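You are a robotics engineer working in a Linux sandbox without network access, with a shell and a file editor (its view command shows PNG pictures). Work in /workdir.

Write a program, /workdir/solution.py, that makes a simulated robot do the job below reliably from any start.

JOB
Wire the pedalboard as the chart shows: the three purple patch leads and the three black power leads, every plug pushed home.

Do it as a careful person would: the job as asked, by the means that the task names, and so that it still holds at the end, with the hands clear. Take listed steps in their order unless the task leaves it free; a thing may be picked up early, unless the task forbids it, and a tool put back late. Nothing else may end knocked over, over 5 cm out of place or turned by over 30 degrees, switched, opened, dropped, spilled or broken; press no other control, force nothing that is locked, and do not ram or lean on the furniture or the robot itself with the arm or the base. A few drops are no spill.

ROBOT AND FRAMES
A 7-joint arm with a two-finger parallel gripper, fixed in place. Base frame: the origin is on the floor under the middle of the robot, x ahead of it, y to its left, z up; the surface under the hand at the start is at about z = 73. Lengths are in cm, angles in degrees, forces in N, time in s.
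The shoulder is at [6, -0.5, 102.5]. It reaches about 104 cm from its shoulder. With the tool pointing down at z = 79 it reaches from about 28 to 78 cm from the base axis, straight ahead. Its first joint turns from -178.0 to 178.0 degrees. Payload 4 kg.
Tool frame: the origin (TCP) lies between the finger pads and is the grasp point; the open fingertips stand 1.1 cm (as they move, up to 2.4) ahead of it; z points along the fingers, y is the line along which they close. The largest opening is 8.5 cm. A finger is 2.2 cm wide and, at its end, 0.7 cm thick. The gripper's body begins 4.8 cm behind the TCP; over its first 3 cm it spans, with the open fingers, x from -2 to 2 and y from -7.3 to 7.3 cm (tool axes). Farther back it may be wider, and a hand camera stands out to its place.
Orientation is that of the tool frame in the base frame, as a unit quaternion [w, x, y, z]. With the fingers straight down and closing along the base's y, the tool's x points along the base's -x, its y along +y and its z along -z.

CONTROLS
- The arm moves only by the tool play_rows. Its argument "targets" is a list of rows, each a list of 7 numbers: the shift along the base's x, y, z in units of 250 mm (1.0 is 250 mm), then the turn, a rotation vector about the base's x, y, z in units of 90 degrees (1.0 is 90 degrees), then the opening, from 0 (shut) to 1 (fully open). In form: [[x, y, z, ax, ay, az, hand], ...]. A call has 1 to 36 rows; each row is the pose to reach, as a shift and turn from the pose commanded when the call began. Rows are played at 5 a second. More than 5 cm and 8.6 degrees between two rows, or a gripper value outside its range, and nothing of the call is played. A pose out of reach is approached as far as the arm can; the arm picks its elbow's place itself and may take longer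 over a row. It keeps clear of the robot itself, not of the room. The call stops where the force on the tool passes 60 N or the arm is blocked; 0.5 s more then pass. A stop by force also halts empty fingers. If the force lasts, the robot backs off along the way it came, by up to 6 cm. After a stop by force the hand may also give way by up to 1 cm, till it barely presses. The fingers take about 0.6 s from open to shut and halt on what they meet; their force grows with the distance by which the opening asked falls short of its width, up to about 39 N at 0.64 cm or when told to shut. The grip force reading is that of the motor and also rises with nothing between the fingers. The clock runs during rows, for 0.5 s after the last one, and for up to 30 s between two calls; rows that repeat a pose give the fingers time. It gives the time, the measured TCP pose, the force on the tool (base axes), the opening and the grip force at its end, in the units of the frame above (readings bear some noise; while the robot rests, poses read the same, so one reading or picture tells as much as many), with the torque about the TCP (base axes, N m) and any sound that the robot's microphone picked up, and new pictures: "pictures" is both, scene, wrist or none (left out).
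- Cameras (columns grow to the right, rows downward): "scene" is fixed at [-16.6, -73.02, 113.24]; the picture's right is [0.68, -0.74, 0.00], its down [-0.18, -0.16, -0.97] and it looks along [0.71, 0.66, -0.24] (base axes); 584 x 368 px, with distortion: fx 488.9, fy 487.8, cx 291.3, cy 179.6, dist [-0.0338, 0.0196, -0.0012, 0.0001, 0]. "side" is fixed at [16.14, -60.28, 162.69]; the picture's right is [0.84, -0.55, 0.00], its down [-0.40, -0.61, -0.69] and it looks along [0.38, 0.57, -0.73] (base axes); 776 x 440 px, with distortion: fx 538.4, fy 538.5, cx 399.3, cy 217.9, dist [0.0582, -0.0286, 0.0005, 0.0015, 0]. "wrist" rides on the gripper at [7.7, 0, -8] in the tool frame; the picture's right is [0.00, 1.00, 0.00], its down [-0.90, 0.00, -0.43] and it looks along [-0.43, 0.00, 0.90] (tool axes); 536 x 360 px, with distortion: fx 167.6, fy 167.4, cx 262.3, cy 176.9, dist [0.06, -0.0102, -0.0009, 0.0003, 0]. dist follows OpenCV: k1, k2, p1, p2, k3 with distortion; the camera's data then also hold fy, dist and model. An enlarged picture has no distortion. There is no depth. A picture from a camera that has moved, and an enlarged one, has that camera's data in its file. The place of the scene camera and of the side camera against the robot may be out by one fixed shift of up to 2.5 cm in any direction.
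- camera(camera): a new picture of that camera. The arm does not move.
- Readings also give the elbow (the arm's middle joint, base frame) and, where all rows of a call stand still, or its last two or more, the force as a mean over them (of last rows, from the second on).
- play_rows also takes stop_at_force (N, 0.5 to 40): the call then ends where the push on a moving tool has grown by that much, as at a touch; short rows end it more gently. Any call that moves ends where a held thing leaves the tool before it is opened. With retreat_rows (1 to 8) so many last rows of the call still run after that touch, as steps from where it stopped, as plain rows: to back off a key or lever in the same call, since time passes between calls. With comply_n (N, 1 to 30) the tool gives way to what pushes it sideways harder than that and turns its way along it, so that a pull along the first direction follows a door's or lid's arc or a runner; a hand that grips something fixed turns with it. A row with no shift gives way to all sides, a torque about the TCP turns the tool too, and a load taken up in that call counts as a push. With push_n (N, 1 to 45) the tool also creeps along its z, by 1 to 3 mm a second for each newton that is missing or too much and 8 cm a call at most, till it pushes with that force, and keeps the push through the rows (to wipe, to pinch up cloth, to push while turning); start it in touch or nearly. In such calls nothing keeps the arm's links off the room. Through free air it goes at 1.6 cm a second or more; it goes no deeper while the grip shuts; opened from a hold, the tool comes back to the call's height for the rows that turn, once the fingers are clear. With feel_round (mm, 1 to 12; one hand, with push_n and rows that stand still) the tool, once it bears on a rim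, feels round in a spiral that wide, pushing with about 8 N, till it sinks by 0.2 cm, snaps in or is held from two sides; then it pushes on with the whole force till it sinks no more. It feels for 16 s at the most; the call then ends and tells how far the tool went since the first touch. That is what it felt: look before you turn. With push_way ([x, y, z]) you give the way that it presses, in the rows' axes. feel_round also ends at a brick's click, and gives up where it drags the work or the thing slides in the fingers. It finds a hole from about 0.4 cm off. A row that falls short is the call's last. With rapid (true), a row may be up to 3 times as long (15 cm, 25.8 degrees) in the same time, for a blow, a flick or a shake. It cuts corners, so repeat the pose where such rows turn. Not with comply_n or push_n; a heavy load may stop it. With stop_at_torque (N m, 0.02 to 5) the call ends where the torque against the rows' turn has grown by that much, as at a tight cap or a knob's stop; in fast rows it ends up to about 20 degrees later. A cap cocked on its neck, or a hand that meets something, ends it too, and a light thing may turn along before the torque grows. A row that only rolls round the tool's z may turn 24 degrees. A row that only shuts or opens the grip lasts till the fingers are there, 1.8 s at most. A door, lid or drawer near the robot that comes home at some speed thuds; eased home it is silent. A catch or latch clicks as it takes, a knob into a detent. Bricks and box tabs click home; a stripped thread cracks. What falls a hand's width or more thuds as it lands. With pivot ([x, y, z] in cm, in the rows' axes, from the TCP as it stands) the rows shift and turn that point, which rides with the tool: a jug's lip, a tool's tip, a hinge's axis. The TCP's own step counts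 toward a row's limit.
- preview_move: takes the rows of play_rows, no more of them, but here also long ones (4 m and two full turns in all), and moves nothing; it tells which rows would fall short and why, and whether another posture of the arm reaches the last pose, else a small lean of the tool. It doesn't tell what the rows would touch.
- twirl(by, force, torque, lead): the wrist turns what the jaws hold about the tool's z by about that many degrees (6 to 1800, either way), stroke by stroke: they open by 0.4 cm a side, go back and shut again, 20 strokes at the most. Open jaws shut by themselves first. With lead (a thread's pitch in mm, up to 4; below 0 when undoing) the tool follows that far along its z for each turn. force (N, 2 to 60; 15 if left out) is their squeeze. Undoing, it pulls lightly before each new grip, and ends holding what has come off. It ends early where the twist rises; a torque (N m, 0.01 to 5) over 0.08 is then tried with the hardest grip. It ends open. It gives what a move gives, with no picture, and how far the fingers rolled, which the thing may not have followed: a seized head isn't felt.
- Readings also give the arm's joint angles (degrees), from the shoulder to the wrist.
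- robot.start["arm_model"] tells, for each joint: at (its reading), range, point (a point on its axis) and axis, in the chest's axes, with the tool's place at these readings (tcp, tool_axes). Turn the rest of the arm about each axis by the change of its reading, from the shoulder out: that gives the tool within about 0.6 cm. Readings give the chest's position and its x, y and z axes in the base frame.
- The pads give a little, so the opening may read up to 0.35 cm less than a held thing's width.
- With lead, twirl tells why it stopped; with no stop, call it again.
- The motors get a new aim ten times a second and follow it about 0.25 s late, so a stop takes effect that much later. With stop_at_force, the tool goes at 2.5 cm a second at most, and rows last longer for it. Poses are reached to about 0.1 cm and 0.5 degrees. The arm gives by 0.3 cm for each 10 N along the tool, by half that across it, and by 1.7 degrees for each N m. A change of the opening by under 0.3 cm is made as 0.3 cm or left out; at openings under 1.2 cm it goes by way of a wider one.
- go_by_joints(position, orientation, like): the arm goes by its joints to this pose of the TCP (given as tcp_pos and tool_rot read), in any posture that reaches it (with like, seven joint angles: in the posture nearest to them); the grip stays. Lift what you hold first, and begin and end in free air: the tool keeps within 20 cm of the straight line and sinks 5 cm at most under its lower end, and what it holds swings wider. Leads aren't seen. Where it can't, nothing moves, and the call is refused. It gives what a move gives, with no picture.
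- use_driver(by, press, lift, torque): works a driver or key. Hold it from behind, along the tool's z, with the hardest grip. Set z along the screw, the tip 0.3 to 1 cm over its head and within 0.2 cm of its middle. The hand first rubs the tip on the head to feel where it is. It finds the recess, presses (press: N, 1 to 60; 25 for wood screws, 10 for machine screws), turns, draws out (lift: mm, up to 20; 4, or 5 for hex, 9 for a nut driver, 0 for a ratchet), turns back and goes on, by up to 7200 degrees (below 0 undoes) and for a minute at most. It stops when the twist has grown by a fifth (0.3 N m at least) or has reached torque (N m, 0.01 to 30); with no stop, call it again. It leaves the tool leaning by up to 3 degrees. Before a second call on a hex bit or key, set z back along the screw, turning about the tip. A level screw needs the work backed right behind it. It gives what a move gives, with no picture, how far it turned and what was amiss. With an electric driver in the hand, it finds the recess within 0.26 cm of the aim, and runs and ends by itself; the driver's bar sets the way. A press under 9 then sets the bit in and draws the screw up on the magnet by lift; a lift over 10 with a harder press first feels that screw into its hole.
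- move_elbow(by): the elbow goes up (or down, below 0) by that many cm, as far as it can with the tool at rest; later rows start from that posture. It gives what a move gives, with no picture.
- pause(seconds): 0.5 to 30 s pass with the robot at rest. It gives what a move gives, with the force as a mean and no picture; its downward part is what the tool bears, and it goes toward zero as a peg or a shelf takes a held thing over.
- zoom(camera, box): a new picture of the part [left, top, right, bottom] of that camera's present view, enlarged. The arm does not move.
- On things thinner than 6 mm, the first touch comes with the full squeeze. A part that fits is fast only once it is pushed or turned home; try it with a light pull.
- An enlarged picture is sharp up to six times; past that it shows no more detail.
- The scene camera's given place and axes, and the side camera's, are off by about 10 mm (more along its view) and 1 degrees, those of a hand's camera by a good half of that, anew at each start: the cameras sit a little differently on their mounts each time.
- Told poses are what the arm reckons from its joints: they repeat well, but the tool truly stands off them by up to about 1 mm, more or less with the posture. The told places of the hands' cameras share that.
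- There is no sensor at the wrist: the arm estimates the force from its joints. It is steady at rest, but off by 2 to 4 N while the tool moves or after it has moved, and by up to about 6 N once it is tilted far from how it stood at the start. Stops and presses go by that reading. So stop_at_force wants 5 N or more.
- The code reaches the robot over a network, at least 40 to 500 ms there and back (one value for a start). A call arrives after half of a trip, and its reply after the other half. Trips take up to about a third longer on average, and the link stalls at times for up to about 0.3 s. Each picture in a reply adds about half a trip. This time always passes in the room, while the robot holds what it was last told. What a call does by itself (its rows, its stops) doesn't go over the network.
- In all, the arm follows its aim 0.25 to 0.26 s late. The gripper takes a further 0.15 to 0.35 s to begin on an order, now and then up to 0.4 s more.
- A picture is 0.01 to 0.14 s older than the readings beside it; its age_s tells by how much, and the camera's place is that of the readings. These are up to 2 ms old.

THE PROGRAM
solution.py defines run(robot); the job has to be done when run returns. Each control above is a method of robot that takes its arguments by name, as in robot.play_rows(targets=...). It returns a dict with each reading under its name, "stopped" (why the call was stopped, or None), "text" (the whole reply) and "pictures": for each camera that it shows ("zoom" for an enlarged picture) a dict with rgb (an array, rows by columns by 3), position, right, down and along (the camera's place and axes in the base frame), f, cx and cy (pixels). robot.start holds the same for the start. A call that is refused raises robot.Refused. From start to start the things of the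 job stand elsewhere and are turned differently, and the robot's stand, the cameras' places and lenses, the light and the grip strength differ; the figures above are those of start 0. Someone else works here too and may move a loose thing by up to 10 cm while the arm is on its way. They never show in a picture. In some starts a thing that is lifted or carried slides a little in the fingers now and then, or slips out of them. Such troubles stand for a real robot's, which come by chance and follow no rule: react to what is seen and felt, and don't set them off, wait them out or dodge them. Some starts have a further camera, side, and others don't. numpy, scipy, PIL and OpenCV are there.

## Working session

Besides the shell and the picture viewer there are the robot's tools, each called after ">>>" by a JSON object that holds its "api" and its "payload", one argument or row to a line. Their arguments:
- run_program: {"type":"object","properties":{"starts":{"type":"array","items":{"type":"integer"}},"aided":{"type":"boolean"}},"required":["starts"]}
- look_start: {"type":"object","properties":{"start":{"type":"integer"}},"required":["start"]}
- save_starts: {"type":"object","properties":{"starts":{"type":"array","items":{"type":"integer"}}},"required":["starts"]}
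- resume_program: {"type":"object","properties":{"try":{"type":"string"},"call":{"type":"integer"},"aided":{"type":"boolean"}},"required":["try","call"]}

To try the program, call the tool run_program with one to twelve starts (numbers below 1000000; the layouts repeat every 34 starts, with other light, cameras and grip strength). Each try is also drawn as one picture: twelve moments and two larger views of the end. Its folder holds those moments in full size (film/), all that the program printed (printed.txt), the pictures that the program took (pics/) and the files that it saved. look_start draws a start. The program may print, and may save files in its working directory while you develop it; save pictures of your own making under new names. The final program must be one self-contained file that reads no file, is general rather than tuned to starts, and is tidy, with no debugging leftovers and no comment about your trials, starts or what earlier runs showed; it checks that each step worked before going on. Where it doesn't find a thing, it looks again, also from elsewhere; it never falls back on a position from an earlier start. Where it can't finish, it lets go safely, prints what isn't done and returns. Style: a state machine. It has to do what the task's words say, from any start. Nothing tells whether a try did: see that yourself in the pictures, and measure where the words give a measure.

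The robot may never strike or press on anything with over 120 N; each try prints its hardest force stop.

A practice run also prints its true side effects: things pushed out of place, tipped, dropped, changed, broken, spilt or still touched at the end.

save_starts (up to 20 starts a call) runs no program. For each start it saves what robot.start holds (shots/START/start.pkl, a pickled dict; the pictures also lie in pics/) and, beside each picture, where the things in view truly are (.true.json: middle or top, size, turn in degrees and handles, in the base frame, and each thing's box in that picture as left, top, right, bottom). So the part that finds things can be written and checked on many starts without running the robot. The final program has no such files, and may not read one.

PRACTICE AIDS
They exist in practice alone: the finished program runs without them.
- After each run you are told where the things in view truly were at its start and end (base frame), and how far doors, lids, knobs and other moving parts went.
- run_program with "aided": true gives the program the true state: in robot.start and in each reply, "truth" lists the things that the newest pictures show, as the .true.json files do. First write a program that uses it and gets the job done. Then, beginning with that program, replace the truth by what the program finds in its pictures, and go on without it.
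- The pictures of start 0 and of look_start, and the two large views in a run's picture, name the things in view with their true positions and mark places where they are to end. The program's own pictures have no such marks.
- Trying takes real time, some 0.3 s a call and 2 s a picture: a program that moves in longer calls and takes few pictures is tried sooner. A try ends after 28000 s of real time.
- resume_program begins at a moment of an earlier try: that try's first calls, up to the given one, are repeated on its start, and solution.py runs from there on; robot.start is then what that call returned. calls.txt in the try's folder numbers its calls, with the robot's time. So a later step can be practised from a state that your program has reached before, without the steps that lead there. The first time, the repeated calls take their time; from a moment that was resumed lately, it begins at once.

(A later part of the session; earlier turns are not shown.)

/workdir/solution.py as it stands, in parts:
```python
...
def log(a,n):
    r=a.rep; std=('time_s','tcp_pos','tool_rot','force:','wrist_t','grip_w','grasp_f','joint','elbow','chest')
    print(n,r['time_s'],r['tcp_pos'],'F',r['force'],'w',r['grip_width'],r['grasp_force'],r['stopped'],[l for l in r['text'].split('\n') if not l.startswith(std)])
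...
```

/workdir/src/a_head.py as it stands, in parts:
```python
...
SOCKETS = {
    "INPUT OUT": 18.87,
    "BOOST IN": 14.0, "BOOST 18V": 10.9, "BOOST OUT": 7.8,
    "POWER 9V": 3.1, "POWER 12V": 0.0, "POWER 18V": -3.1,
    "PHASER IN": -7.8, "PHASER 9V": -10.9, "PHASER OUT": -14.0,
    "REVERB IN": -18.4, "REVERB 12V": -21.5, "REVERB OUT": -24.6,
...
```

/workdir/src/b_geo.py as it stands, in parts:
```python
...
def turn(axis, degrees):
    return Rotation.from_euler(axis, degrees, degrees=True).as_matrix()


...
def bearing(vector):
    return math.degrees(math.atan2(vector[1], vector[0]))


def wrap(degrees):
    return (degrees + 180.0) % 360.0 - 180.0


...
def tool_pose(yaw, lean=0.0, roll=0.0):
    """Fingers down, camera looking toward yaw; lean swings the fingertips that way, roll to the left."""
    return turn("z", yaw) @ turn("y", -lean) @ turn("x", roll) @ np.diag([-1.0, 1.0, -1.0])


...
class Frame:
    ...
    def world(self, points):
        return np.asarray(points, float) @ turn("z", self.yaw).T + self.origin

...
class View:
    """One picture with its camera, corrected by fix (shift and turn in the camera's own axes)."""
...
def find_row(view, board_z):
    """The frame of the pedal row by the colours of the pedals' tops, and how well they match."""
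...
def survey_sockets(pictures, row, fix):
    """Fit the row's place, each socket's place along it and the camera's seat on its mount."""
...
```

```bash
cd /workdir; cat > src/d_arm.py <<'E'
# ---------------------------------------------------------------- the arm

FULL_OPENING = 8.5
FINGERTIP = 2.4
CAMERA_SEAT = np.array([7.7, 0.0, -8.0])


def pose_of(position, yaw, lean=0.0, roll=0.0):
    """A pose of the tool as (x, y, z, yaw, lean, roll); yaw counts on past a half turn."""
    return np.array([*position, yaw, lean, roll], float)


class Arm:
    """Moves the tool through poses and keeps track of the pose last commanded."""

    def __init__(self, robot):
        self.robot = robot
        self.opening = FULL_OPENING
        self.aim = np.zeros(6)
        self.sounds = ""
        self.note(robot.start)
        self.aim = self.measured()
        model = robot.start["arm_model"]
        joints = np.array(model["point"])
        self.shoulder = np.array(robot.start["chest position"]) + [*joints[0, :2], joints[1, 2]]
        self.hand_length = float(np.linalg.norm(np.array(model["tcp"]) - joints[5]))
        self.span = float(np.linalg.norm(joints[3] - joints[1]) + np.linalg.norm(joints[5] - joints[3]))

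    def note(self, reply):
        self.reply = reply
        self.position = np.array(reply["tcp_pos"], float)
        self.rotation = Rotation.from_quat(np.roll(reply["tool_rot"], -1)).as_matrix()
        self.force = np.array(reply.get("mean force", reply["force"]), float)
        self.width = reply["grip_width"]
        self.sounds += f" {reply.get('heard') or ''}"

    def measured(self):
        yaw, pitch, roll = Rotation.from_matrix(self.rotation @ np.diag([-1.0, 1.0, -1.0])).as_euler("ZYX", degrees=True)
        return pose_of(self.position, self.aim[3] + wrap(yaw - self.aim[3]), -pitch, roll)

    def reaches(self, pose):
        wrist = pose[:3] - tool_pose(*pose[3:])[:, 2] * self.hand_length - self.shoulder
        return 0.34 * self.span < np.linalg.norm(wrist) < 0.98 * self.span and -175 < pose[3] - bearing(wrist) < 140

    def play(self, poses, **options):
        """Play one row for each pose; True if the arm got through all of them."""
        for first in range(0, len(poses), 36):
            part, start = poses[first:first + 36], tool_pose(*self.aim[3:])
            turns = Rotation.from_matrix([tool_pose(*p[3:]) @ start.T for p in part]).as_rotvec(degrees=True)
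            rows = [[*map(float, (p[:3] - self.aim[:3]) / 25), *map(float, t / 90), self.opening / FULL_OPENING]
                    for p, t in zip(part, turns)]
            self.note(self.robot.play_rows(targets=rows, **options))
            self.aim = part[-1].copy()
            if self.reply["stopped"] or "out of reach" in self.reply["text"]:
                self.aim = self.measured()
                return False
        return True

    def move(self, *stops, step=3.5, hold=1, **options):
        """Go through the stops in straight lines, step cm a row, and rest for hold rows."""
        poses, last = [], self.aim
        for stop in stops:
            change = stop - last
            count = max(1, math.ceil(max(np.linalg.norm(change[:3]) / step, np.abs(change[3:]).sum() / 4.8)))
            poses += [last + change * (k + 1) / count for k in range(count)]
            last = stop
        return self.play(poses + [last] * hold, **options)

    def shifted(self, shift):
        return self.aim + np.r_[shift, 0.0, 0.0, 0.0]

    def set_opening(self, opening):
        self.opening = opening
        self.play([self.aim] * 3)

    def take_posture(self, pose):
        """Go to pose with the wrist turned over, where its last joint has room both ways."""
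        side = bearing(pose[:3] - self.shoulder)
        like = [side + 15, 15, 20, 85, 165, -80, pose[3] - side]
        quaternion = np.roll(Rotation.from_matrix(tool_pose(*pose[3:])).as_quat(), 1)
        try:
            self.note(self.robot.go_by_joints(position=[float(x) for x in pose[:3]], like=[float(x) for x in like],
                                              orientation=[float(x) for x in quaternion]))
        except self.robot.Refused:
            return False
        self.aim = pose.copy()
        if self.reply["stopped"] or np.linalg.norm(self.position - pose[:3]) > 0.3:
            self.aim = self.measured()
        return self.reply["joint angles"][5] < 0

    def picture(self, box=None):
        if box is None:
            return self.robot.camera(camera="wrist")["pictures"]["wrist"]
        return self.robot.zoom(camera="wrist", box=[int(round(x)) for x in box])["pictures"]["zoom"]


E
cat > src/z_dev.py <<'E'


# DEV recorder
import pickle as _pk
class _Rec:
    def __init__(s,r): s._r=r; s.start=r.start; s.Refused=r.Refused; s.log=[('start',{},r.start)]
    def __getattr__(s,n):
        def call(**k):
            try: rep=getattr(s._r,n)(**k)
            except s.Refused as e:
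                s.log.append((n,k,str(e))); print('REFUSED',n,e); raise
            s.log.append((n,k,rep)); return rep
        return call
_run=run
def run(robot):
    r=_Rec(robot)
    try: _run(r)
    finally: _pk.dump(r.log,open('log.pkl','wb'))
E
cat > tmp/survey.py <<'E'
def run(robot):
    a=Arm(robot)
    a.move(pose_of([*a.aim[:2],116],a.aim[3]))
    ok=a.take_posture(pose_of([45,16,116],20)); print(ok,a.reply['time_s'],a.reply['joint angles'])
    row,sc=find_row(View(a.picture()),74.1); print(row,sc)
    P=lambda u,v,h,yaw=0,lean=0: pose_of(row.world([u,v,h]),row.yaw+yaw,lean)
    a.move(P(4,-4,30))
    row,sc=find_row(View(a.picture()),74.1); print(row,sc)
    a.opening=0
    a.move(P(-6,-3,12),P(-6,-3,3.6))
    a.move(P(-6,-3,1.2),step=.3,hold=0,stop_at_force=7); print('touch',a.position,a.force,a.reply['stopped'],a.aim)
    a.play([a.aim]*3); print('touch',a.position,a.force)
    a.move(a.shifted([0,0,5])); print(a.position-a.aim[:3])
    a.opening=8.5
    pics=[]
    for p in [(-6,-19,9),(-4,-9,9,40),(-10,-3,14),(-4,3,9,-40),(-6,13,9)]:
        a.move(P(*p)); pics.append(a.picture([112,130,412,330]))
    r=survey_sockets(pics,row,np.zeros(6)); np.set_printoptions(precision=2,suppress=True,linewidth=200)
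    print(r[0],r[1],np.array(list(r[2].values()))-list(SOCKETS.values()),r[3:]); row=r[1]
    for p in [(-2,20,24),(4,28,30,0,25),(4,-34,30,0,25),(-2,-25,24),(2,-4,30,0,35)]:
        ok=a.move(P(*p)); a.picture([97,0,427,220]); print(ok,a.reply['joint angles'])
    a.move(P(-8,-10,14,90))
    for p in [(-8,-8,8,90),(-14,-8,8,90)]:
        ok=a.move(P(*p)); a.picture([162,60,362,200]); print(ok,a.reply['joint angles'])
    for p in [(-8,4,8,-90),(-14,4,8,-90)]:
        ok=a.move(P(*p)); a.picture([162,60,362,200]); print(ok,a.reply['joint angles'])
E
cat src/a_head.py src/b_geo.py src/d_arm.py tmp/survey.py src/z_dev.py > solution.py
```

```text
(no output)
```

>>> {"api": "run_program", "payload": {
  "starts": [1,18,21,29]
}}

```text
start 1: the program ran to its end; ended at 61 s after 38 calls; force stops 0; side effects: none; picture: runs/011_start1/film.png
truly, at the start (base frame, cm): purple patch lead middle [18.1, 78.9, 73.3]; purple jack plug middle [29.0, 76.8, 73.6], turned -112.0 degrees; purple patch lead middle [11.7, 57.7, 74.5]; purple jack plug middle [18.0, 66.7, 74.8], turned -46.0 degrees; purple jack plug middle [20.9, 63.7, 74.8], turned -46.0 degrees; purple patch lead middle [14.5, 40.3, 74.5]; purple jack plug middle [23.6, 34.0, 74.8], turned -136.0 degrees; purple jack plug middle [20.5, 31.1, 74.8], turned -136.0 degrees; black power lead middle [41.0, 12.9, 74.5]; black power plug middle [31.7, 19.5, 74.8], turned 44.0 degrees; black power plug middle [34.8, 22.4, 74.8], turned 44.0 degrees; black power lead middle [77.2, 30.0, 73.3]; black power plug middle [66.5, 33.9, 73.6], turned 59.0 degrees; black power plug middle [68.6, 37.5, 73.6], turned 59.0 degrees; black power lead middle [58.1, 10.7, 74.5]; black power plug middle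 [64.7, 20.0, 74.8], turned -46.0 degrees
truly, at the end (base frame, cm): purple patch lead middle [18.1, 78.9, 73.3]; purple jack plug middle [29.0, 76.8, 73.6], turned -112.0 degrees; purple jack plug middle [27.4, 72.9, 73.6], turned -112.0 degrees; purple patch lead middle [11.7, 57.7, 74.5]; purple jack plug middle [18.0, 66.7, 74.8], turned -46.0 degrees; purple jack plug middle [20.9, 63.7, 74.8], turned -46.0 degrees; purple patch lead middle [14.5, 40.3, 74.5]; purple jack plug middle [23.6, 34.0, 74.8], turned -136.0 degrees; purple jack plug middle [20.5, 31.1, 74.8], turned -136.0 degrees; black power lead middle [41.0, 12.9, 74.5]; black power plug middle [31.7, 19.5, 74.8], turned 44.0 degrees; black power plug middle [34.8, 22.4, 74.8], turned 44.0 degrees; black power lead middle [77.2, 30.0, 73.3]; black power plug middle [66.5, 33.9, 73.6], turned 59.0 degrees; black power plug middle [68.6, 37.5, 73.6], turned 59.0 degrees; black power lead middle [58.1, 10.7, 74.5]
True 18.6 [48.9, 16.4, 39.3, 69.1, 169.6, -97.7, 7.7]
Frame(origin=array([35.24124595, 37.50573744, 74.1       ]), yaw=np.float64(44.48)) 0.7610599994659424
Frame(origin=array([35.12760744, 38.08549496, 74.1       ]), yaw=np.float64(44.24)) 0.7080707550048828
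touch [32.91 31.78 76.59] [-0.9 -0.1  0.8] stopped in row 6: the force on the tool changed by as much as was asked; the commanded pose now lies on the row's line, as far along as the tool got [3.29100000e+01 3.17800000e+01 7.65900000e+01 4.43051330e+01
 4.32180498e-02 1.06153699e-01]
touch [32.91 31.79 76.59] [-0.96 -0.09  0.48]
[ 0.01 -0.02  0.  ]
[ 0.28  0.01 -0.16  0.28  0.16 -0.29] Frame(origin=array([35.26, 38.2 , 74.1 ]), yaw=np.float64(43.94043894069183)) [ 0.03  0.01  0.01  0.01  0.01  0.    0.    0.    0.    0.   -0.01 -0.03 -0.04] (0.007226265313966219, 33)
True [95.8, 36.0, 38.4, 74.1, 158.2, -77.3, -14.0]
False [112.5, 37.5, 54.6, 73.2, 156.3, -65.5, -18.7]
False [112.6, 37.2, 54.6, 73.6, 156.4, -65.2, -18.6]
False [112.6, 37.2, 54.6, 73.5, 156.4, -65.2, -18.6]
False [112.6, 37.2, 54.6, 73.5, 156.4, -65.2, -18.6]
False [112.6, 37.2, 54.6, 73.5, 156.4, -65.2, -18.6]
False [112.6, 37.2, 54.6, 73.5, 156.4, -65.2, -18.6]
False [112.4, 37.4, 54.9, 73.9, 156.2, -65.7, -19.5]
False [112.9, 37.4, 55.3, 74.6, 156.3, -65.4, -20.4]

start 18: the program ran to its end; ended at 86 s after 39 calls; force stops 0; side effects: none; picture: runs/011_start18/film.png
truly, at the start (base frame, cm): purple patch lead middle [67.2, 42.8, 73.3]; purple jack plug middle [68.6, 31.9, 73.6], turned 176.0 degrees; purple jack plug middle [64.4, 32.2, 73.6], turned 176.0 degrees; purple patch lead middle [43.4, 31.4, 74.5]; purple jack plug middle [54.2, 33.6, 74.8], turned -90.0 degrees; purple jack plug middle [54.3, 29.4, 74.8], turned -89.0 degrees; purple patch lead middle [33.6, 16.8, 74.5]; purple jack plug middle [35.8, 6.0, 74.8], turned -180.0 degrees; purple jack plug middle [31.6, 6.0, 74.8], turned -179.0 degrees; black power lead middle [34.0, -21.3, 74.5];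 black power plug middle [31.8, -10.1, 74.8], turned 0.0 degrees; black power plug middle [36.0, -10.1, 74.8], turned 1.0 degrees; black power lead middle [69.8, -41.9, 73.3]; black power plug middle [68.3, -30.6, 73.6], turned -3.0 degrees; black power plug middle [72.5, -30.9, 73.6], turned -3.0 degrees; black power lead middle [45.0, -34.6, 74.5]
truly, at the end (base frame, cm): purple patch lead middle [67.2, 42.8, 73.3]; purple jack plug middle [68.6, 31.9, 73.6], turned 176.0 degrees; purple jack plug middle [64.4, 32.2, 73.6], turned 176.0 degrees; purple patch lead middle [43.4, 31.4, 74.5]; purple jack plug middle [54.2, 33.6, 74.8], turned -90.0 degrees; purple jack plug middle [54.3, 29.4, 74.8], turned -89.0 degrees; purple patch lead middle [33.6, 16.8, 74.5]; purple jack plug middle [35.8, 6.0, 74.8], turned -180.0 degrees; purple jack plug middle [31.6, 6.0, 74.8], turned -179.0 degrees; black power lead middle [34.0, -21.3, 74.5]; black power plug middle [31.8, -10.1, 74.8], turned 0.0 degrees; black power plug middle [36.0, -10.1, 74.8], turned 1.0 degrees; black power lead middle [69.8, -41.9, 73.3]; black power plug middle [68.3, -30.6, 73.6], turned -3.0 degrees; black power plug middle [72.5, -30.9, 73.6], turned -3.0 degrees; black power lead middle [45.0, -34.6, 74.5]
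True 15.3 [48.1, 16.7, 38.5, 68.6, 169.6, -98.3, 7.9]
Frame(origin=array([46.25325052,  1.93396303, 74.1       ]), yaw=np.float64(1.0)) 0.7552626729011536
Frame(origin=array([46.50325052,  1.93396303, 74.1       ]), yaw=np.float64(0.98)) 0.7668402791023254
touch [40.56 -1.18 76.6 ] [-0.8  0.3  2. ] stopped in row 6: the force on the tool changed by as much as was asked; the commanded pose now lies on the row's line, as far along as the tool got [40.56       -1.18       76.6         1.14610307 -0.11228801  0.23030591]
touch [40.56 -1.19 76.6 ] [-0.8   0.16  1.62]
[-0.05  0.01 -0.06]
[-0.63  0.47 -0.13  0.14 -0.02 -0.15] Frame(origin=array([47.22,  1.05, 74.1 ]), yaw=np.float64(0.5995958931945722)) [ 0.02 -0.02 -0.02 -0.01 -0.01 -0.01 -0.01  0.    0.03  0.    0.01 -0.    0.  ] (0.00782208039914095, 29)
True [58.2, 25.1, 43.5, 93.0, 162.3, -69.1, -10.3]
True [84.4, 27.2, 63.8, 91.8, 164.3, -53.1, -21.0]
True [-9.6, 29.9, 57.8, 85.9, 129.6, -70.7, 76.2]
True [8.3, 34.4, 65.3, 90.2, 148.2, -75.7, 61.1]
True [20.4, -3.8, 26.1, 122.2, 174.9, -26.3, 10.5]
True [6.0, 26.9, 23.9, 125.2, 159.1, -31.4, 124.1]
True [3.8, 21.8, 23.6, 135.3, 159.4, -25.7, 127.5]
True [57.0, 45.7, 74.2, 126.4, 123.4, -55.2, -37.5]
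True [62.6, 41.2, 77.8, 136.8, 123.0, -49.9, -33.3]

start 21: the program ran to its end; ended at 79 s after 39 calls; force stops 0; side effects: none; picture: runs/011_start21/film.png
truly, at the start (base frame, cm): purple patch lead middle [31.5, 80.6, 73.3]; purple jack plug middle [42.2, 78.2, 73.6], turned -114.0 degrees; purple jack plug middle [40.6, 74.3, 73.6], turned -114.0 degrees; purple patch lead middle [24.9, 56.3, 74.5]; purple jack plug middle [30.8, 65.6, 74.8], turned -43.0 degrees; purple jack plug middle [33.8, 62.7, 74.8], turned -43.0 degrees; purple patch lead middle [28.5, 39.1, 74.5]; purple jack plug middle [37.9, 33.2, 74.8], turned -133.0 degrees; purple jack plug middle [35.0, 30.1, 74.8], turned -133.0 degrees; black power lead middle [56.3, 12.9, 74.5]; black power plug middle [46.7, 19.1, 74.8], turned 47.0 degrees; black power plug middle [49.6, 22.1, 74.8], turned 47.0 degrees; black power lead middle [93.2, 26.5, 73.3]; black power plug middle [82.5, 30.5, 73.6], turned 59.0 degrees; black power plug middle [84.7, 34.1, 73.6], turned 59.0 degrees; black power lead middle [73.5, 11.6, 74.5]
truly, at the end (base frame, cm): purple patch lead middle [31.5, 80.6, 73.3]; purple jack plug middle [42.2, 78.2, 73.6], turned -114.0 degrees; purple jack plug middle [40.6, 74.3, 73.6], turned -114.0 degrees; purple patch lead middle [24.9, 56.3, 74.5]; purple jack plug middle [30.8, 65.6, 74.8], turned -43.0 degrees; purple jack plug middle [33.8, 62.7, 74.8], turned -43.0 degrees; purple patch lead middle [28.5, 39.1, 74.5]; purple jack plug middle [37.9, 33.2, 74.8], turned -133.0 degrees; purple jack plug middle [35.0, 30.1, 74.8], turned -133.0 degrees; black power lead middle [56.3, 12.9, 74.5]; black power plug middle [46.7,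 19.1, 74.8], turned 47.0 degrees; black power plug middle [49.6, 22.1, 74.8], turned 47.0 degrees; black power lead middle [93.2, 26.5, 73.3]; black power plug middle [82.5, 30.5, 73.6], turned 59.0 degrees; black power plug middle [84.7, 34.1, 73.6], turned 59.0 degrees; black power lead middle [73.5, 11.6, 74.5]
True 17.6 [49.4, 16.7, 40.3, 68.9, 169.2, -98.1, 8.1]
Frame(origin=array([47.99124595, 36.13573744, 74.1       ]), yaw=np.float64(48.24)) 0.7266632914543152
Frame(origin=array([48.86124595, 37.13573744, 74.1       ]), yaw=np.float64(47.24)) 0.7293303608894348
touch [47.06 30.72 76.6 ] [ 0.7 -1.  -1.5] stopped in row 7: the force on the tool changed by as much as was asked; the commanded pose now lies on the row's line, as far along as the tool got [4.70600000e+01 3.07200000e+01 7.66000000e+01 4.75409093e+01
 4.61972653e-02 1.04889654e-01]
touch [47.04 30.74 76.6 ] [ 0.51 -0.75 -1.91]
[-0.08 -0.03  0.  ]
[ 0.09  0.51 -0.43 -0.41  0.46  0.25] Frame(origin=array([49.48, 37.98, 74.1 ]), yaw=np.float64(46.355594495306875)) [ 0.04 -0.01 -0.01 -0.01 -0.   -0.   -0.   -0.   -0.    0.01  0.01 -0.01 -0.  ] (0.010914756617857303, 31)
True [80.4, 42.8, 41.1, 62.9, 153.7, -83.2, 1.7]
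True [96.0, 37.1, 47.1, 69.5, 156.8, -58.9, -7.4]
True [18.6, 48.5, 34.6, 42.4, 135.5, -78.1, 51.2]
True [31.3, 51.7, 41.3, 44.1, 149.1, -92.0, 41.9]
True [61.9, 21.8, 39.2, 95.3, 141.0, -38.8, 41.9]
True [46.4, 42.8, 24.8, 91.6, 158.2, -50.3, 122.6]
True [45.7, 37.1, 24.5, 103.8, 158.5, -43.5, 126.1]
True [81.7, 56.7, 67.8, 95.5, 123.9, -68.6, -43.3]
True [86.2, 52.5, 69.8, 108.0, 123.7, -63.5, -37.0]

start 29: the program ran to its end; ended at 72 s after 39 calls; force stops 0; side effects: none; picture: runs/011_start29/film.png
truly, at the start (base frame, cm): purple patch lead middle [83.3, 42.7, 73.3]; purple jack plug middle [83.3, 31.6, 73.6], turned 169.0 degrees; purple jack plug middle [79.2, 32.5, 73.6], turned 169.0 degrees; purple patch lead middle [57.3, 42.4, 74.5]; purple jack plug middle [68.1, 44.6, 74.8], turned -90.0 degrees; purple jack plug middle [68.1, 40.4, 74.8], turned -90.0 degrees; purple patch lead middle [47.4, 27.9, 74.5]; purple jack plug middle [49.6, 17.1, 74.8], turned -180.0 degrees; purple jack plug middle [45.4, 17.0, 74.8], turned -180.0 degrees; black power lead middle [47.7, -10.3, 74.5]; black power plug middle [45.5, 0.9, 74.8], turned 0.0 degrees; black power plug middle [49.7, 0.9, 74.8], turned 0.0 degrees; black power lead middle [82.2, -36.2, 73.3]; black power plug middle [79.7, -25.1, 73.6], turned 2.0 degrees; black power plug middle [83.9, -24.9, 73.6], turned 2.0 degrees; black power lead middle [58.6, -23.6, 74.5]
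truly, at the end (base frame, cm): purple patch lead middle [83.3, 42.7, 73.3]; purple jack plug middle [83.3, 31.6, 73.6], turned 169.0 degrees; purple jack plug middle [79.2, 32.5, 73.6], turned 169.0 degrees; purple patch lead middle [57.3, 42.4, 74.5]; purple jack plug middle [68.1, 44.6, 74.8], turned -90.0 degrees; purple jack plug middle [68.1, 40.4, 74.8], turned -90.0 degrees; purple patch lead middle [47.4, 27.9, 74.5]; purple jack plug middle [49.6, 17.1, 74.8], turned -180.0 degrees; purple jack plug middle [45.4, 17.0, 74.8], turned -180.0 degrees; black power lead middle [47.7, -10.3, 74.5]; black power plug middle [45.5, 0.9, 74.8], turned 0.0 degrees; black power plug middle [49.7, 0.9, 74.8], turned 0.0 degrees; black power lead middle [82.2, -36.2, 73.3]; black power lead middle [58.6, -23.6, 74.5]; black power plug middle [69.9, -25.6, 74.8], turned -90.0 degrees; pedalboard work board middle [58.1, 9.4, 74.4], turned -90.0 degrees
True 14.9 [48.5, 16.5, 39.1, 68.9, 169.4, -98.0, 8.1]
Frame(origin=array([60.37325052, 12.30396303, 74.1       ]), yaw=np.float64(0.5)) 0.7579994797706604
Frame(origin=array([60.75405955, 12.47275699, 74.1       ]), yaw=np.float64(0.020000000000000018)) 0.7728953957557678
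touch [54.8   9.48 76.61] [-0.8 -0.8  0.8] stopped in row 7: the force on the tool changed by as much as was asked; the commanded pose now lies on the row's line, as far along as the tool got [ 5.48000000e+01  9.48000000e+00  7.66100000e+01  2.29184875e-01
 -3.43772271e-01  6.87552792e-04]
touch [54.81  9.5  76.61] [-0.64 -0.75  0.53]
[-0.06  0.01 -0.05]
[ 0.21 -0.08  0.47 -0.02 -0.4  -0.44] Frame(origin=array([60.95, 12.12, 74.1 ]), yaw=np.float64(0.3885564075370842)) [ 0.04  0.   -0.01 -0.01 -0.   -0.01 -0.   -0.   -0.    0.   -0.   -0.   -0.01] (0.004369004701983258, 33)
True [46.8, 49.0, 41.5, 50.1, 150.3, -88.8, -16.1]
True [59.7, 49.1, 52.3, 48.3, 153.3, -72.0, -24.2]
True [-1.4, 32.4, 42.3, 75.6, 139.3, -62.3, 49.5]
True [9.7, 39.7, 45.8, 70.7, 152.4, -80.1, 33.7]
True [50.0, 20.4, 52.0, 101.0, 154.7, -32.2, 12.9]
True [20.0, 38.6, 23.6, 100.0, 158.9, -45.5, 104.0]
True [21.8, 33.0, 23.5, 112.0, 159.0, -38.8, 104.9]
True [55.5, 56.2, 66.9, 95.5, 124.7, -67.6, -63.8]
True [62.6, 52.5, 69.3, 107.3, 124.0, -63.1, -60.3]
```

```bash
cd /workdir && ls && ls src dev tmp runs && cat src/a_head.py src/b_geo.py
```

```text
dev
pics
runs
shots
solution.py
src
start0
tmp
dev:
base.py
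geo.py
kin.py
sock.py

runs:
002_start1
004_start0
005_start0
006_start0
007_start0
008_start0
009_start0
010_start0
011_start1
011_start18
011_start21
011_start29

src:
a_head.py
b_geo.py
d_arm.py
z_dev.py

tmp:
m0.png
m1.png
m2.png
mont.py
r.png
show.png
show.py
survey.py
t_row.py
tab.py
"""Wire the pedalboard: three purple patch leads and three black power leads.

The wrist camera finds the pedal row, its sockets and the loose plugs.  Each lead is lifted by
one plug till it hangs free and is laid down so that its other plug comes to lie on bare board;
then one plug after the other is pushed into its socket until it snaps home.

Lengths are in cm, angles in degrees, forces in N.  "Row" coordinates (u, v, h) start on the bare
board under the middle socket of the power supply: u points into the pedals, v to the left, h up.
"""
import math
from dataclasses import dataclass, field

import cv2
import numpy as np
from scipy.optimize import least_squares, minimize
from scipy.spatial.transform import Rotation

# ---------------------------------------------------------------- the things of the job

SOCKETS = {
    "INPUT OUT": 18.87,
    "BOOST IN": 14.0, "BOOST 18V": 10.9, "BOOST OUT": 7.8,
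    "POWER 9V": 3.1, "POWER 12V": 0.0, "POWER 18V": -3.1,
    "PHASER IN": -7.8, "PHASER 9V": -10.9, "PHASER OUT": -14.0,
    "REVERB IN": -18.4, "REVERB 12V": -21.5, "REVERB OUT": -24.6,
}
COLOURED_PEDALS = {"orange": 10.9, "green": -10.9, "blue": -21.5}
PEDAL_WIDTH, PEDAL_DEPTH, PEDAL_TOP = 9.3, 12.0, 6.7
SOCKET_HEIGHT = 4.42
BOARD_THICKNESS = 1.2
TABLE_HEIGHT = 72.9

# ---------------------------------------------------------------- geometry

UP = np.array([0.0, 0.0, 1.0])


def turn(axis, degrees):
    return Rotation.from_euler(axis, degrees, degrees=True).as_matrix()


def heading(yaw):
    return np.array([math.cos(math.radians(yaw)), math.sin(math.radians(yaw)), 0.0])


def bearing(vector):
    return math.degrees(math.atan2(vector[1], vector[0]))


def wrap(degrees):
    return (degrees + 180.0) % 360.0 - 180.0


def unit(vector):
    return vector / np.linalg.norm(vector, axis=-1, keepdims=True)


def ramp(values, zero, one):
    return np.clip((values - zero) / (one - zero), 0.0, 1.0)


def tool_pose(yaw, lean=0.0, roll=0.0):
    """Fingers down, camera looking toward yaw; lean swings the fingertips that way, roll to the left."""
    return turn("z", yaw) @ turn("y", -lean) @ turn("x", roll) @ np.diag([-1.0, 1.0, -1.0])


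@dataclass
class Frame:
    """A level frame: its origin and the direction of its first axis."""
    origin: np.ndarray
    yaw: float

    def world(self, points):
        return np.asarray(points, float) @ turn("z", self.yaw).T + self.origin

    def local(self, points):
        return (np.asarray(points, float) - self.origin) @ turn("z", self.yaw)


# ---------------------------------------------------------------- pictures

class View:
    """One picture with its camera, corrected by fix (shift and turn in the camera's own axes)."""

    def __init__(self, picture, fix=np.zeros(6)):
        self.picture = picture
        self.rgb = picture["rgb"]
        told = np.array([picture["right"], picture["down"], picture["along"]], float)
        self.position = np.asarray(picture["position"], float) + fix[:3] @ told
        self.axes = Rotation.from_rotvec(fix[3:], degrees=True).as_matrix().T @ told
        self.focal = np.array([picture["f"], picture.get("fy", picture["f"])], float)
        self.centre = np.array([picture["cx"], picture["cy"]], float)
        self.dist = np.asarray(picture.get("dist", np.zeros(5)), float)

    def project(self, points):
        """Pixels of points; far outside the picture for those that the lens cannot see."""
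        local = (np.asarray(points, float) - self.position) @ self.axes.T
        flat = local[..., :2] / np.maximum(local[..., 2:], 1e-3)
        x, y = flat[..., 0], flat[..., 1]
        square = x * x + y * y
        if self.dist.any():
            k1, k2, p1, p2, k3 = self.dist
            gain = 1 + square * (k1 + square * (k2 + square * k3))
            flat = np.stack([x * gain + 2 * p1 * x * y + p2 * (square + 2 * x * x),
                             y * gain + p1 * (square + 2 * y * y) + 2 * p2 * x * y], -1)
        return np.where(square[..., None] < 4.5, flat * self.focal + self.centre, -1e4)

    def rays(self, pixels):
        matrix = np.array([[self.focal[0], 0, self.centre[0]], [0, self.focal[1], self.centre[1]], [0, 0, 1]])
        flat = cv2.undistortPoints(np.asarray(pixels, float).reshape(-1, 1, 2), matrix, self.dist)[:, 0]
        return unit(np.c_[flat, np.ones(len(flat))] @ self.axes)

    def sample(self, image, points):
        """Values of image at a two-dimensional array of points; zero outside the picture."""
        pixels = self.project(points).astype(np.float32)
        return cv2.remap(image, pixels[..., 0], pixels[..., 1], cv2.INTER_LINEAR)


def grid(first, second, third):
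    """Points of a plane: two of the arguments are ranges, the other is a number."""
    return np.stack(np.meshgrid(first, second, third, indexing="ij"), -1).squeeze()


def pedal_colours(rgb):
    hue, saturation, value = cv2.split(cv2.cvtColor(rgb.astype(np.float32) / 255, cv2.COLOR_RGB2HSV))
    lit = ramp(value, 0.1, 0.2)
    bands = {"orange": (26, 20, 0.55), "green": (130, 45, 0.3), "blue": (214, 22, 0.4)}
    return {name: lit * ramp(np.abs(hue - middle), spread, 0.7 * spread) * ramp(saturation, least, least + 0.12)
            for name, (middle, spread, least) in bands.items()}


def peaks(score, least, spacing):
    """Local maxima of score above least, best first, as (row, column) with fractions."""
    tops = (score >= cv2.dilate(score, np.ones((spacing, spacing)))) & (score > least)
    tops[[0, -1]] = tops[:, [0, -1]] = False
    found = []
    for i, j in sorted(zip(*np.nonzero(tops)), key=lambda at: -score[at]):
        shift = [0.5 * (a - b) / (a + b - 2 * score[i, j] - 1e-9)
                 for a, b in ((score[i - 1, j], score[i + 1, j]), (score[i, j - 1], score[i, j + 1]))]
        if all(max(abs(i - a), abs(j - b)) > spacing / 2 for a, b in found):
            found.append((i + shift[0], j + shift[1]))
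    return found


# ---------------------------------------------------------------- finding the pedal row

def row_score(view, colours, poses, board_z):
    """How well the coloured pedal tops match the picture at each pose (x, y, yaw): 1 is perfect."""
    half, depth = PEDAL_WIDTH / 2, PEDAL_DEPTH
    inside = grid(np.linspace(0.5, depth - 0.5, 8), np.linspace(0.5 - half, half - 0.5, 7), PEDAL_TOP).reshape(-1, 3)
    around = [(u, v, PEDAL_TOP) for u in np.linspace(1, depth - 1, 6) for v in (-half - 0.7, half + 0.7)]
    around += [(depth + 0.7, v, PEDAL_TOP) for v in np.linspace(1 - half, half - 1, 5)]
    ahead = [(u, v, h) for u, h in ((-0.7, PEDAL_TOP), (-0.7, 1.5)) for v in np.linspace(1 - half, half - 1, 5)]
    model = np.vstack([inside, around, ahead])
    cos, sin = np.cos(np.radians(poses[:, 2:])), np.sin(np.radians(poses[:, 2:]))
    scores = []
    for name, middle in COLOURED_PEDALS.items():
        u, v = model[:, 0], model[:, 1] + middle
        points = np.stack(np.broadcast_arrays(poses[:, :1] + u * cos - v * sin, poses[:, 1:2] + u * sin + v * cos,
                                              board_z + model[:, 2]), -1)
        values = view.sample(colours[name], points)
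        spill = np.hstack([values[:, len(inside):-10], np.minimum(values[:, -10:-5], values[:, -5:])])
        scores.append(values[:, :len(inside)].mean(1) - 0.6 * spill.mean(1))
    return np.mean(scores, 0)


def find_row(view, board_z):
    """The frame of the pedal row by the colours of the pedals' tops, and how well they match."""
    colours = {name: cv2.GaussianBlur(mask, (0, 0), 1.0) for name, mask in pedal_colours(view.rgb).items()}
    plane = grid(np.arange(0.0, 100.0), np.arange(-70.0, 90.0), board_z + PEDAL_TOP)
    green = cv2.blur(view.sample(colours["green"], plane), (9, 9))
    best, best_score = None, 0.0
    for i, j in peaks(green, 0.25, 9)[:4]:
        middle = plane[round(i), round(j)]
        poses = np.array([[*(middle - turn("z", yaw) @ [PEDAL_DEPTH / 2, COLOURED_PEDALS["green"], 0])[:2], yaw]
                          for yaw in np.arange(-90.0, 91.0, 4.0)])
        pose = poses[np.argmax(row_score(view, colours, poses, board_z))]
        for step in (1.0, 0.5, 0.25, 0.12):
            steps = np.arange(-2, 3) * step
            poses = pose + grid(steps, steps, steps * 2).reshape(-1, 3)
            scores = row_score(view, colours, poses, board_z)
            pose = poses[np.argmax(scores)]
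        if scores.max() > best_score:
            best, best_score = Frame(np.array([pose[0], pose[1], board_z]), pose[2]), float(scores.max())
    return best, best_score


def roundness(image, scale):
    """For each pixel, the share of the contrast around it that lies in rings centred on it."""
    image = np.sqrt(image.astype(np.float32) + 4)
    reach = int(0.6 * scale) + 1
    radius = np.hypot(*np.mgrid[-reach:reach + 1, -reach:reach + 1]).astype(np.float32) / scale
    rings = [np.clip(1 - np.abs(radius - r) / 0.05, 0, 1) * (radius <= 0.6) for r in np.arange(0, 0.61, 0.05)]
    disc = sum(rings)

    def mean(values, kernel):
        return cv2.filter2D(values, -1, (kernel / kernel.sum()).astype(np.float32))

    level = mean(image, disc)
    total = (mean(image * image, disc) - level ** 2).sum(2)
    in_rings = sum((mean(image, ring) - level) ** 2 * (ring.sum() / disc.sum()) for ring in rings).sum(2)
    return in_rings / (total + 0.15)


def spot_sockets(view, row, left, right, slack):
    """Round openings on the pedals' faces between v = left and right, in row coordinates."""
    scale = 30
    heights = SOCKET_HEIGHT + np.arange(-slack - 0.7, slack + 0.7, 1 / scale)
    sides = np.arange(right - slack - 0.7, left + slack + 0.7, 1 / scale)
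    face = view.sample(view.rgb, row.world(grid(0.0, sides, heights)))
    spots = [np.array([0.0, sides[0] + i / scale, heights[0] + j / scale])
             for i, j in peaks(roundness(face, scale), 0.62, scale)]
    return [s for s in spots if abs(s[2] - SOCKET_HEIGHT) < slack and right - slack < s[1] < left + slack]


def survey_sockets(pictures, row, fix):
    """Fit the row's place, each socket's place along it and the camera's seat on its mount."""
    nominal = np.array(list(SOCKETS.values()))
    sides, sightings = nominal, []
    for slack in (1.3, 0.5):
        sightings = []
        for picture in pictures:
            view, seen = View(picture, fix), {}
            for spot in spot_sockets(view, row, sides.max(), sides.min(), slack):
                index = int(np.argmin(np.abs(sides - spot[1])))
                if abs(sides[index] - spot[1]) < slack:
                    seen.setdefault(index, row.world(spot))
            if seen:
                sightings.append((picture, list(seen), view.project(list(seen.values()))))
        if sum(len(indices) for _, indices, _ in sightings) < 12:
            return None

        def unpack(x):
            return x[:6], Frame(np.array([x[6], x[7], row.origin[2]]), x[8]), nominal + x[9:]

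        def misfit(x):
            new_fix, new_row, new_sides = unpack(x)
            points = new_row.world([(0.0, v, SOCKET_HEIGHT) for v in new_sides])
            errors = []
            for picture, indices, pixels in sightings:
                view = View(picture, new_fix)
                distance = np.linalg.norm(points[indices] - view.position, axis=1, keepdims=True)
                errors.append(((view.project(points[indices]) - pixels) * distance / view.focal).ravel() / 0.04)
            return np.concatenate([new_fix / 0.5, x[9:] / 0.15, *errors])

        fit = least_squares(misfit, np.r_[fix, row.origin[:2], row.yaw, sides - nominal], loss="soft_l1")
        fix, row, sides = unpack(fit.x)
    error = 0.04 * float(np.median(np.abs(fit.fun[6 + len(nominal):])))
    return fix, row, dict(zip(SOCKETS, sides)), error, sum(len(indices) for _, indices, _ in sightings)
```

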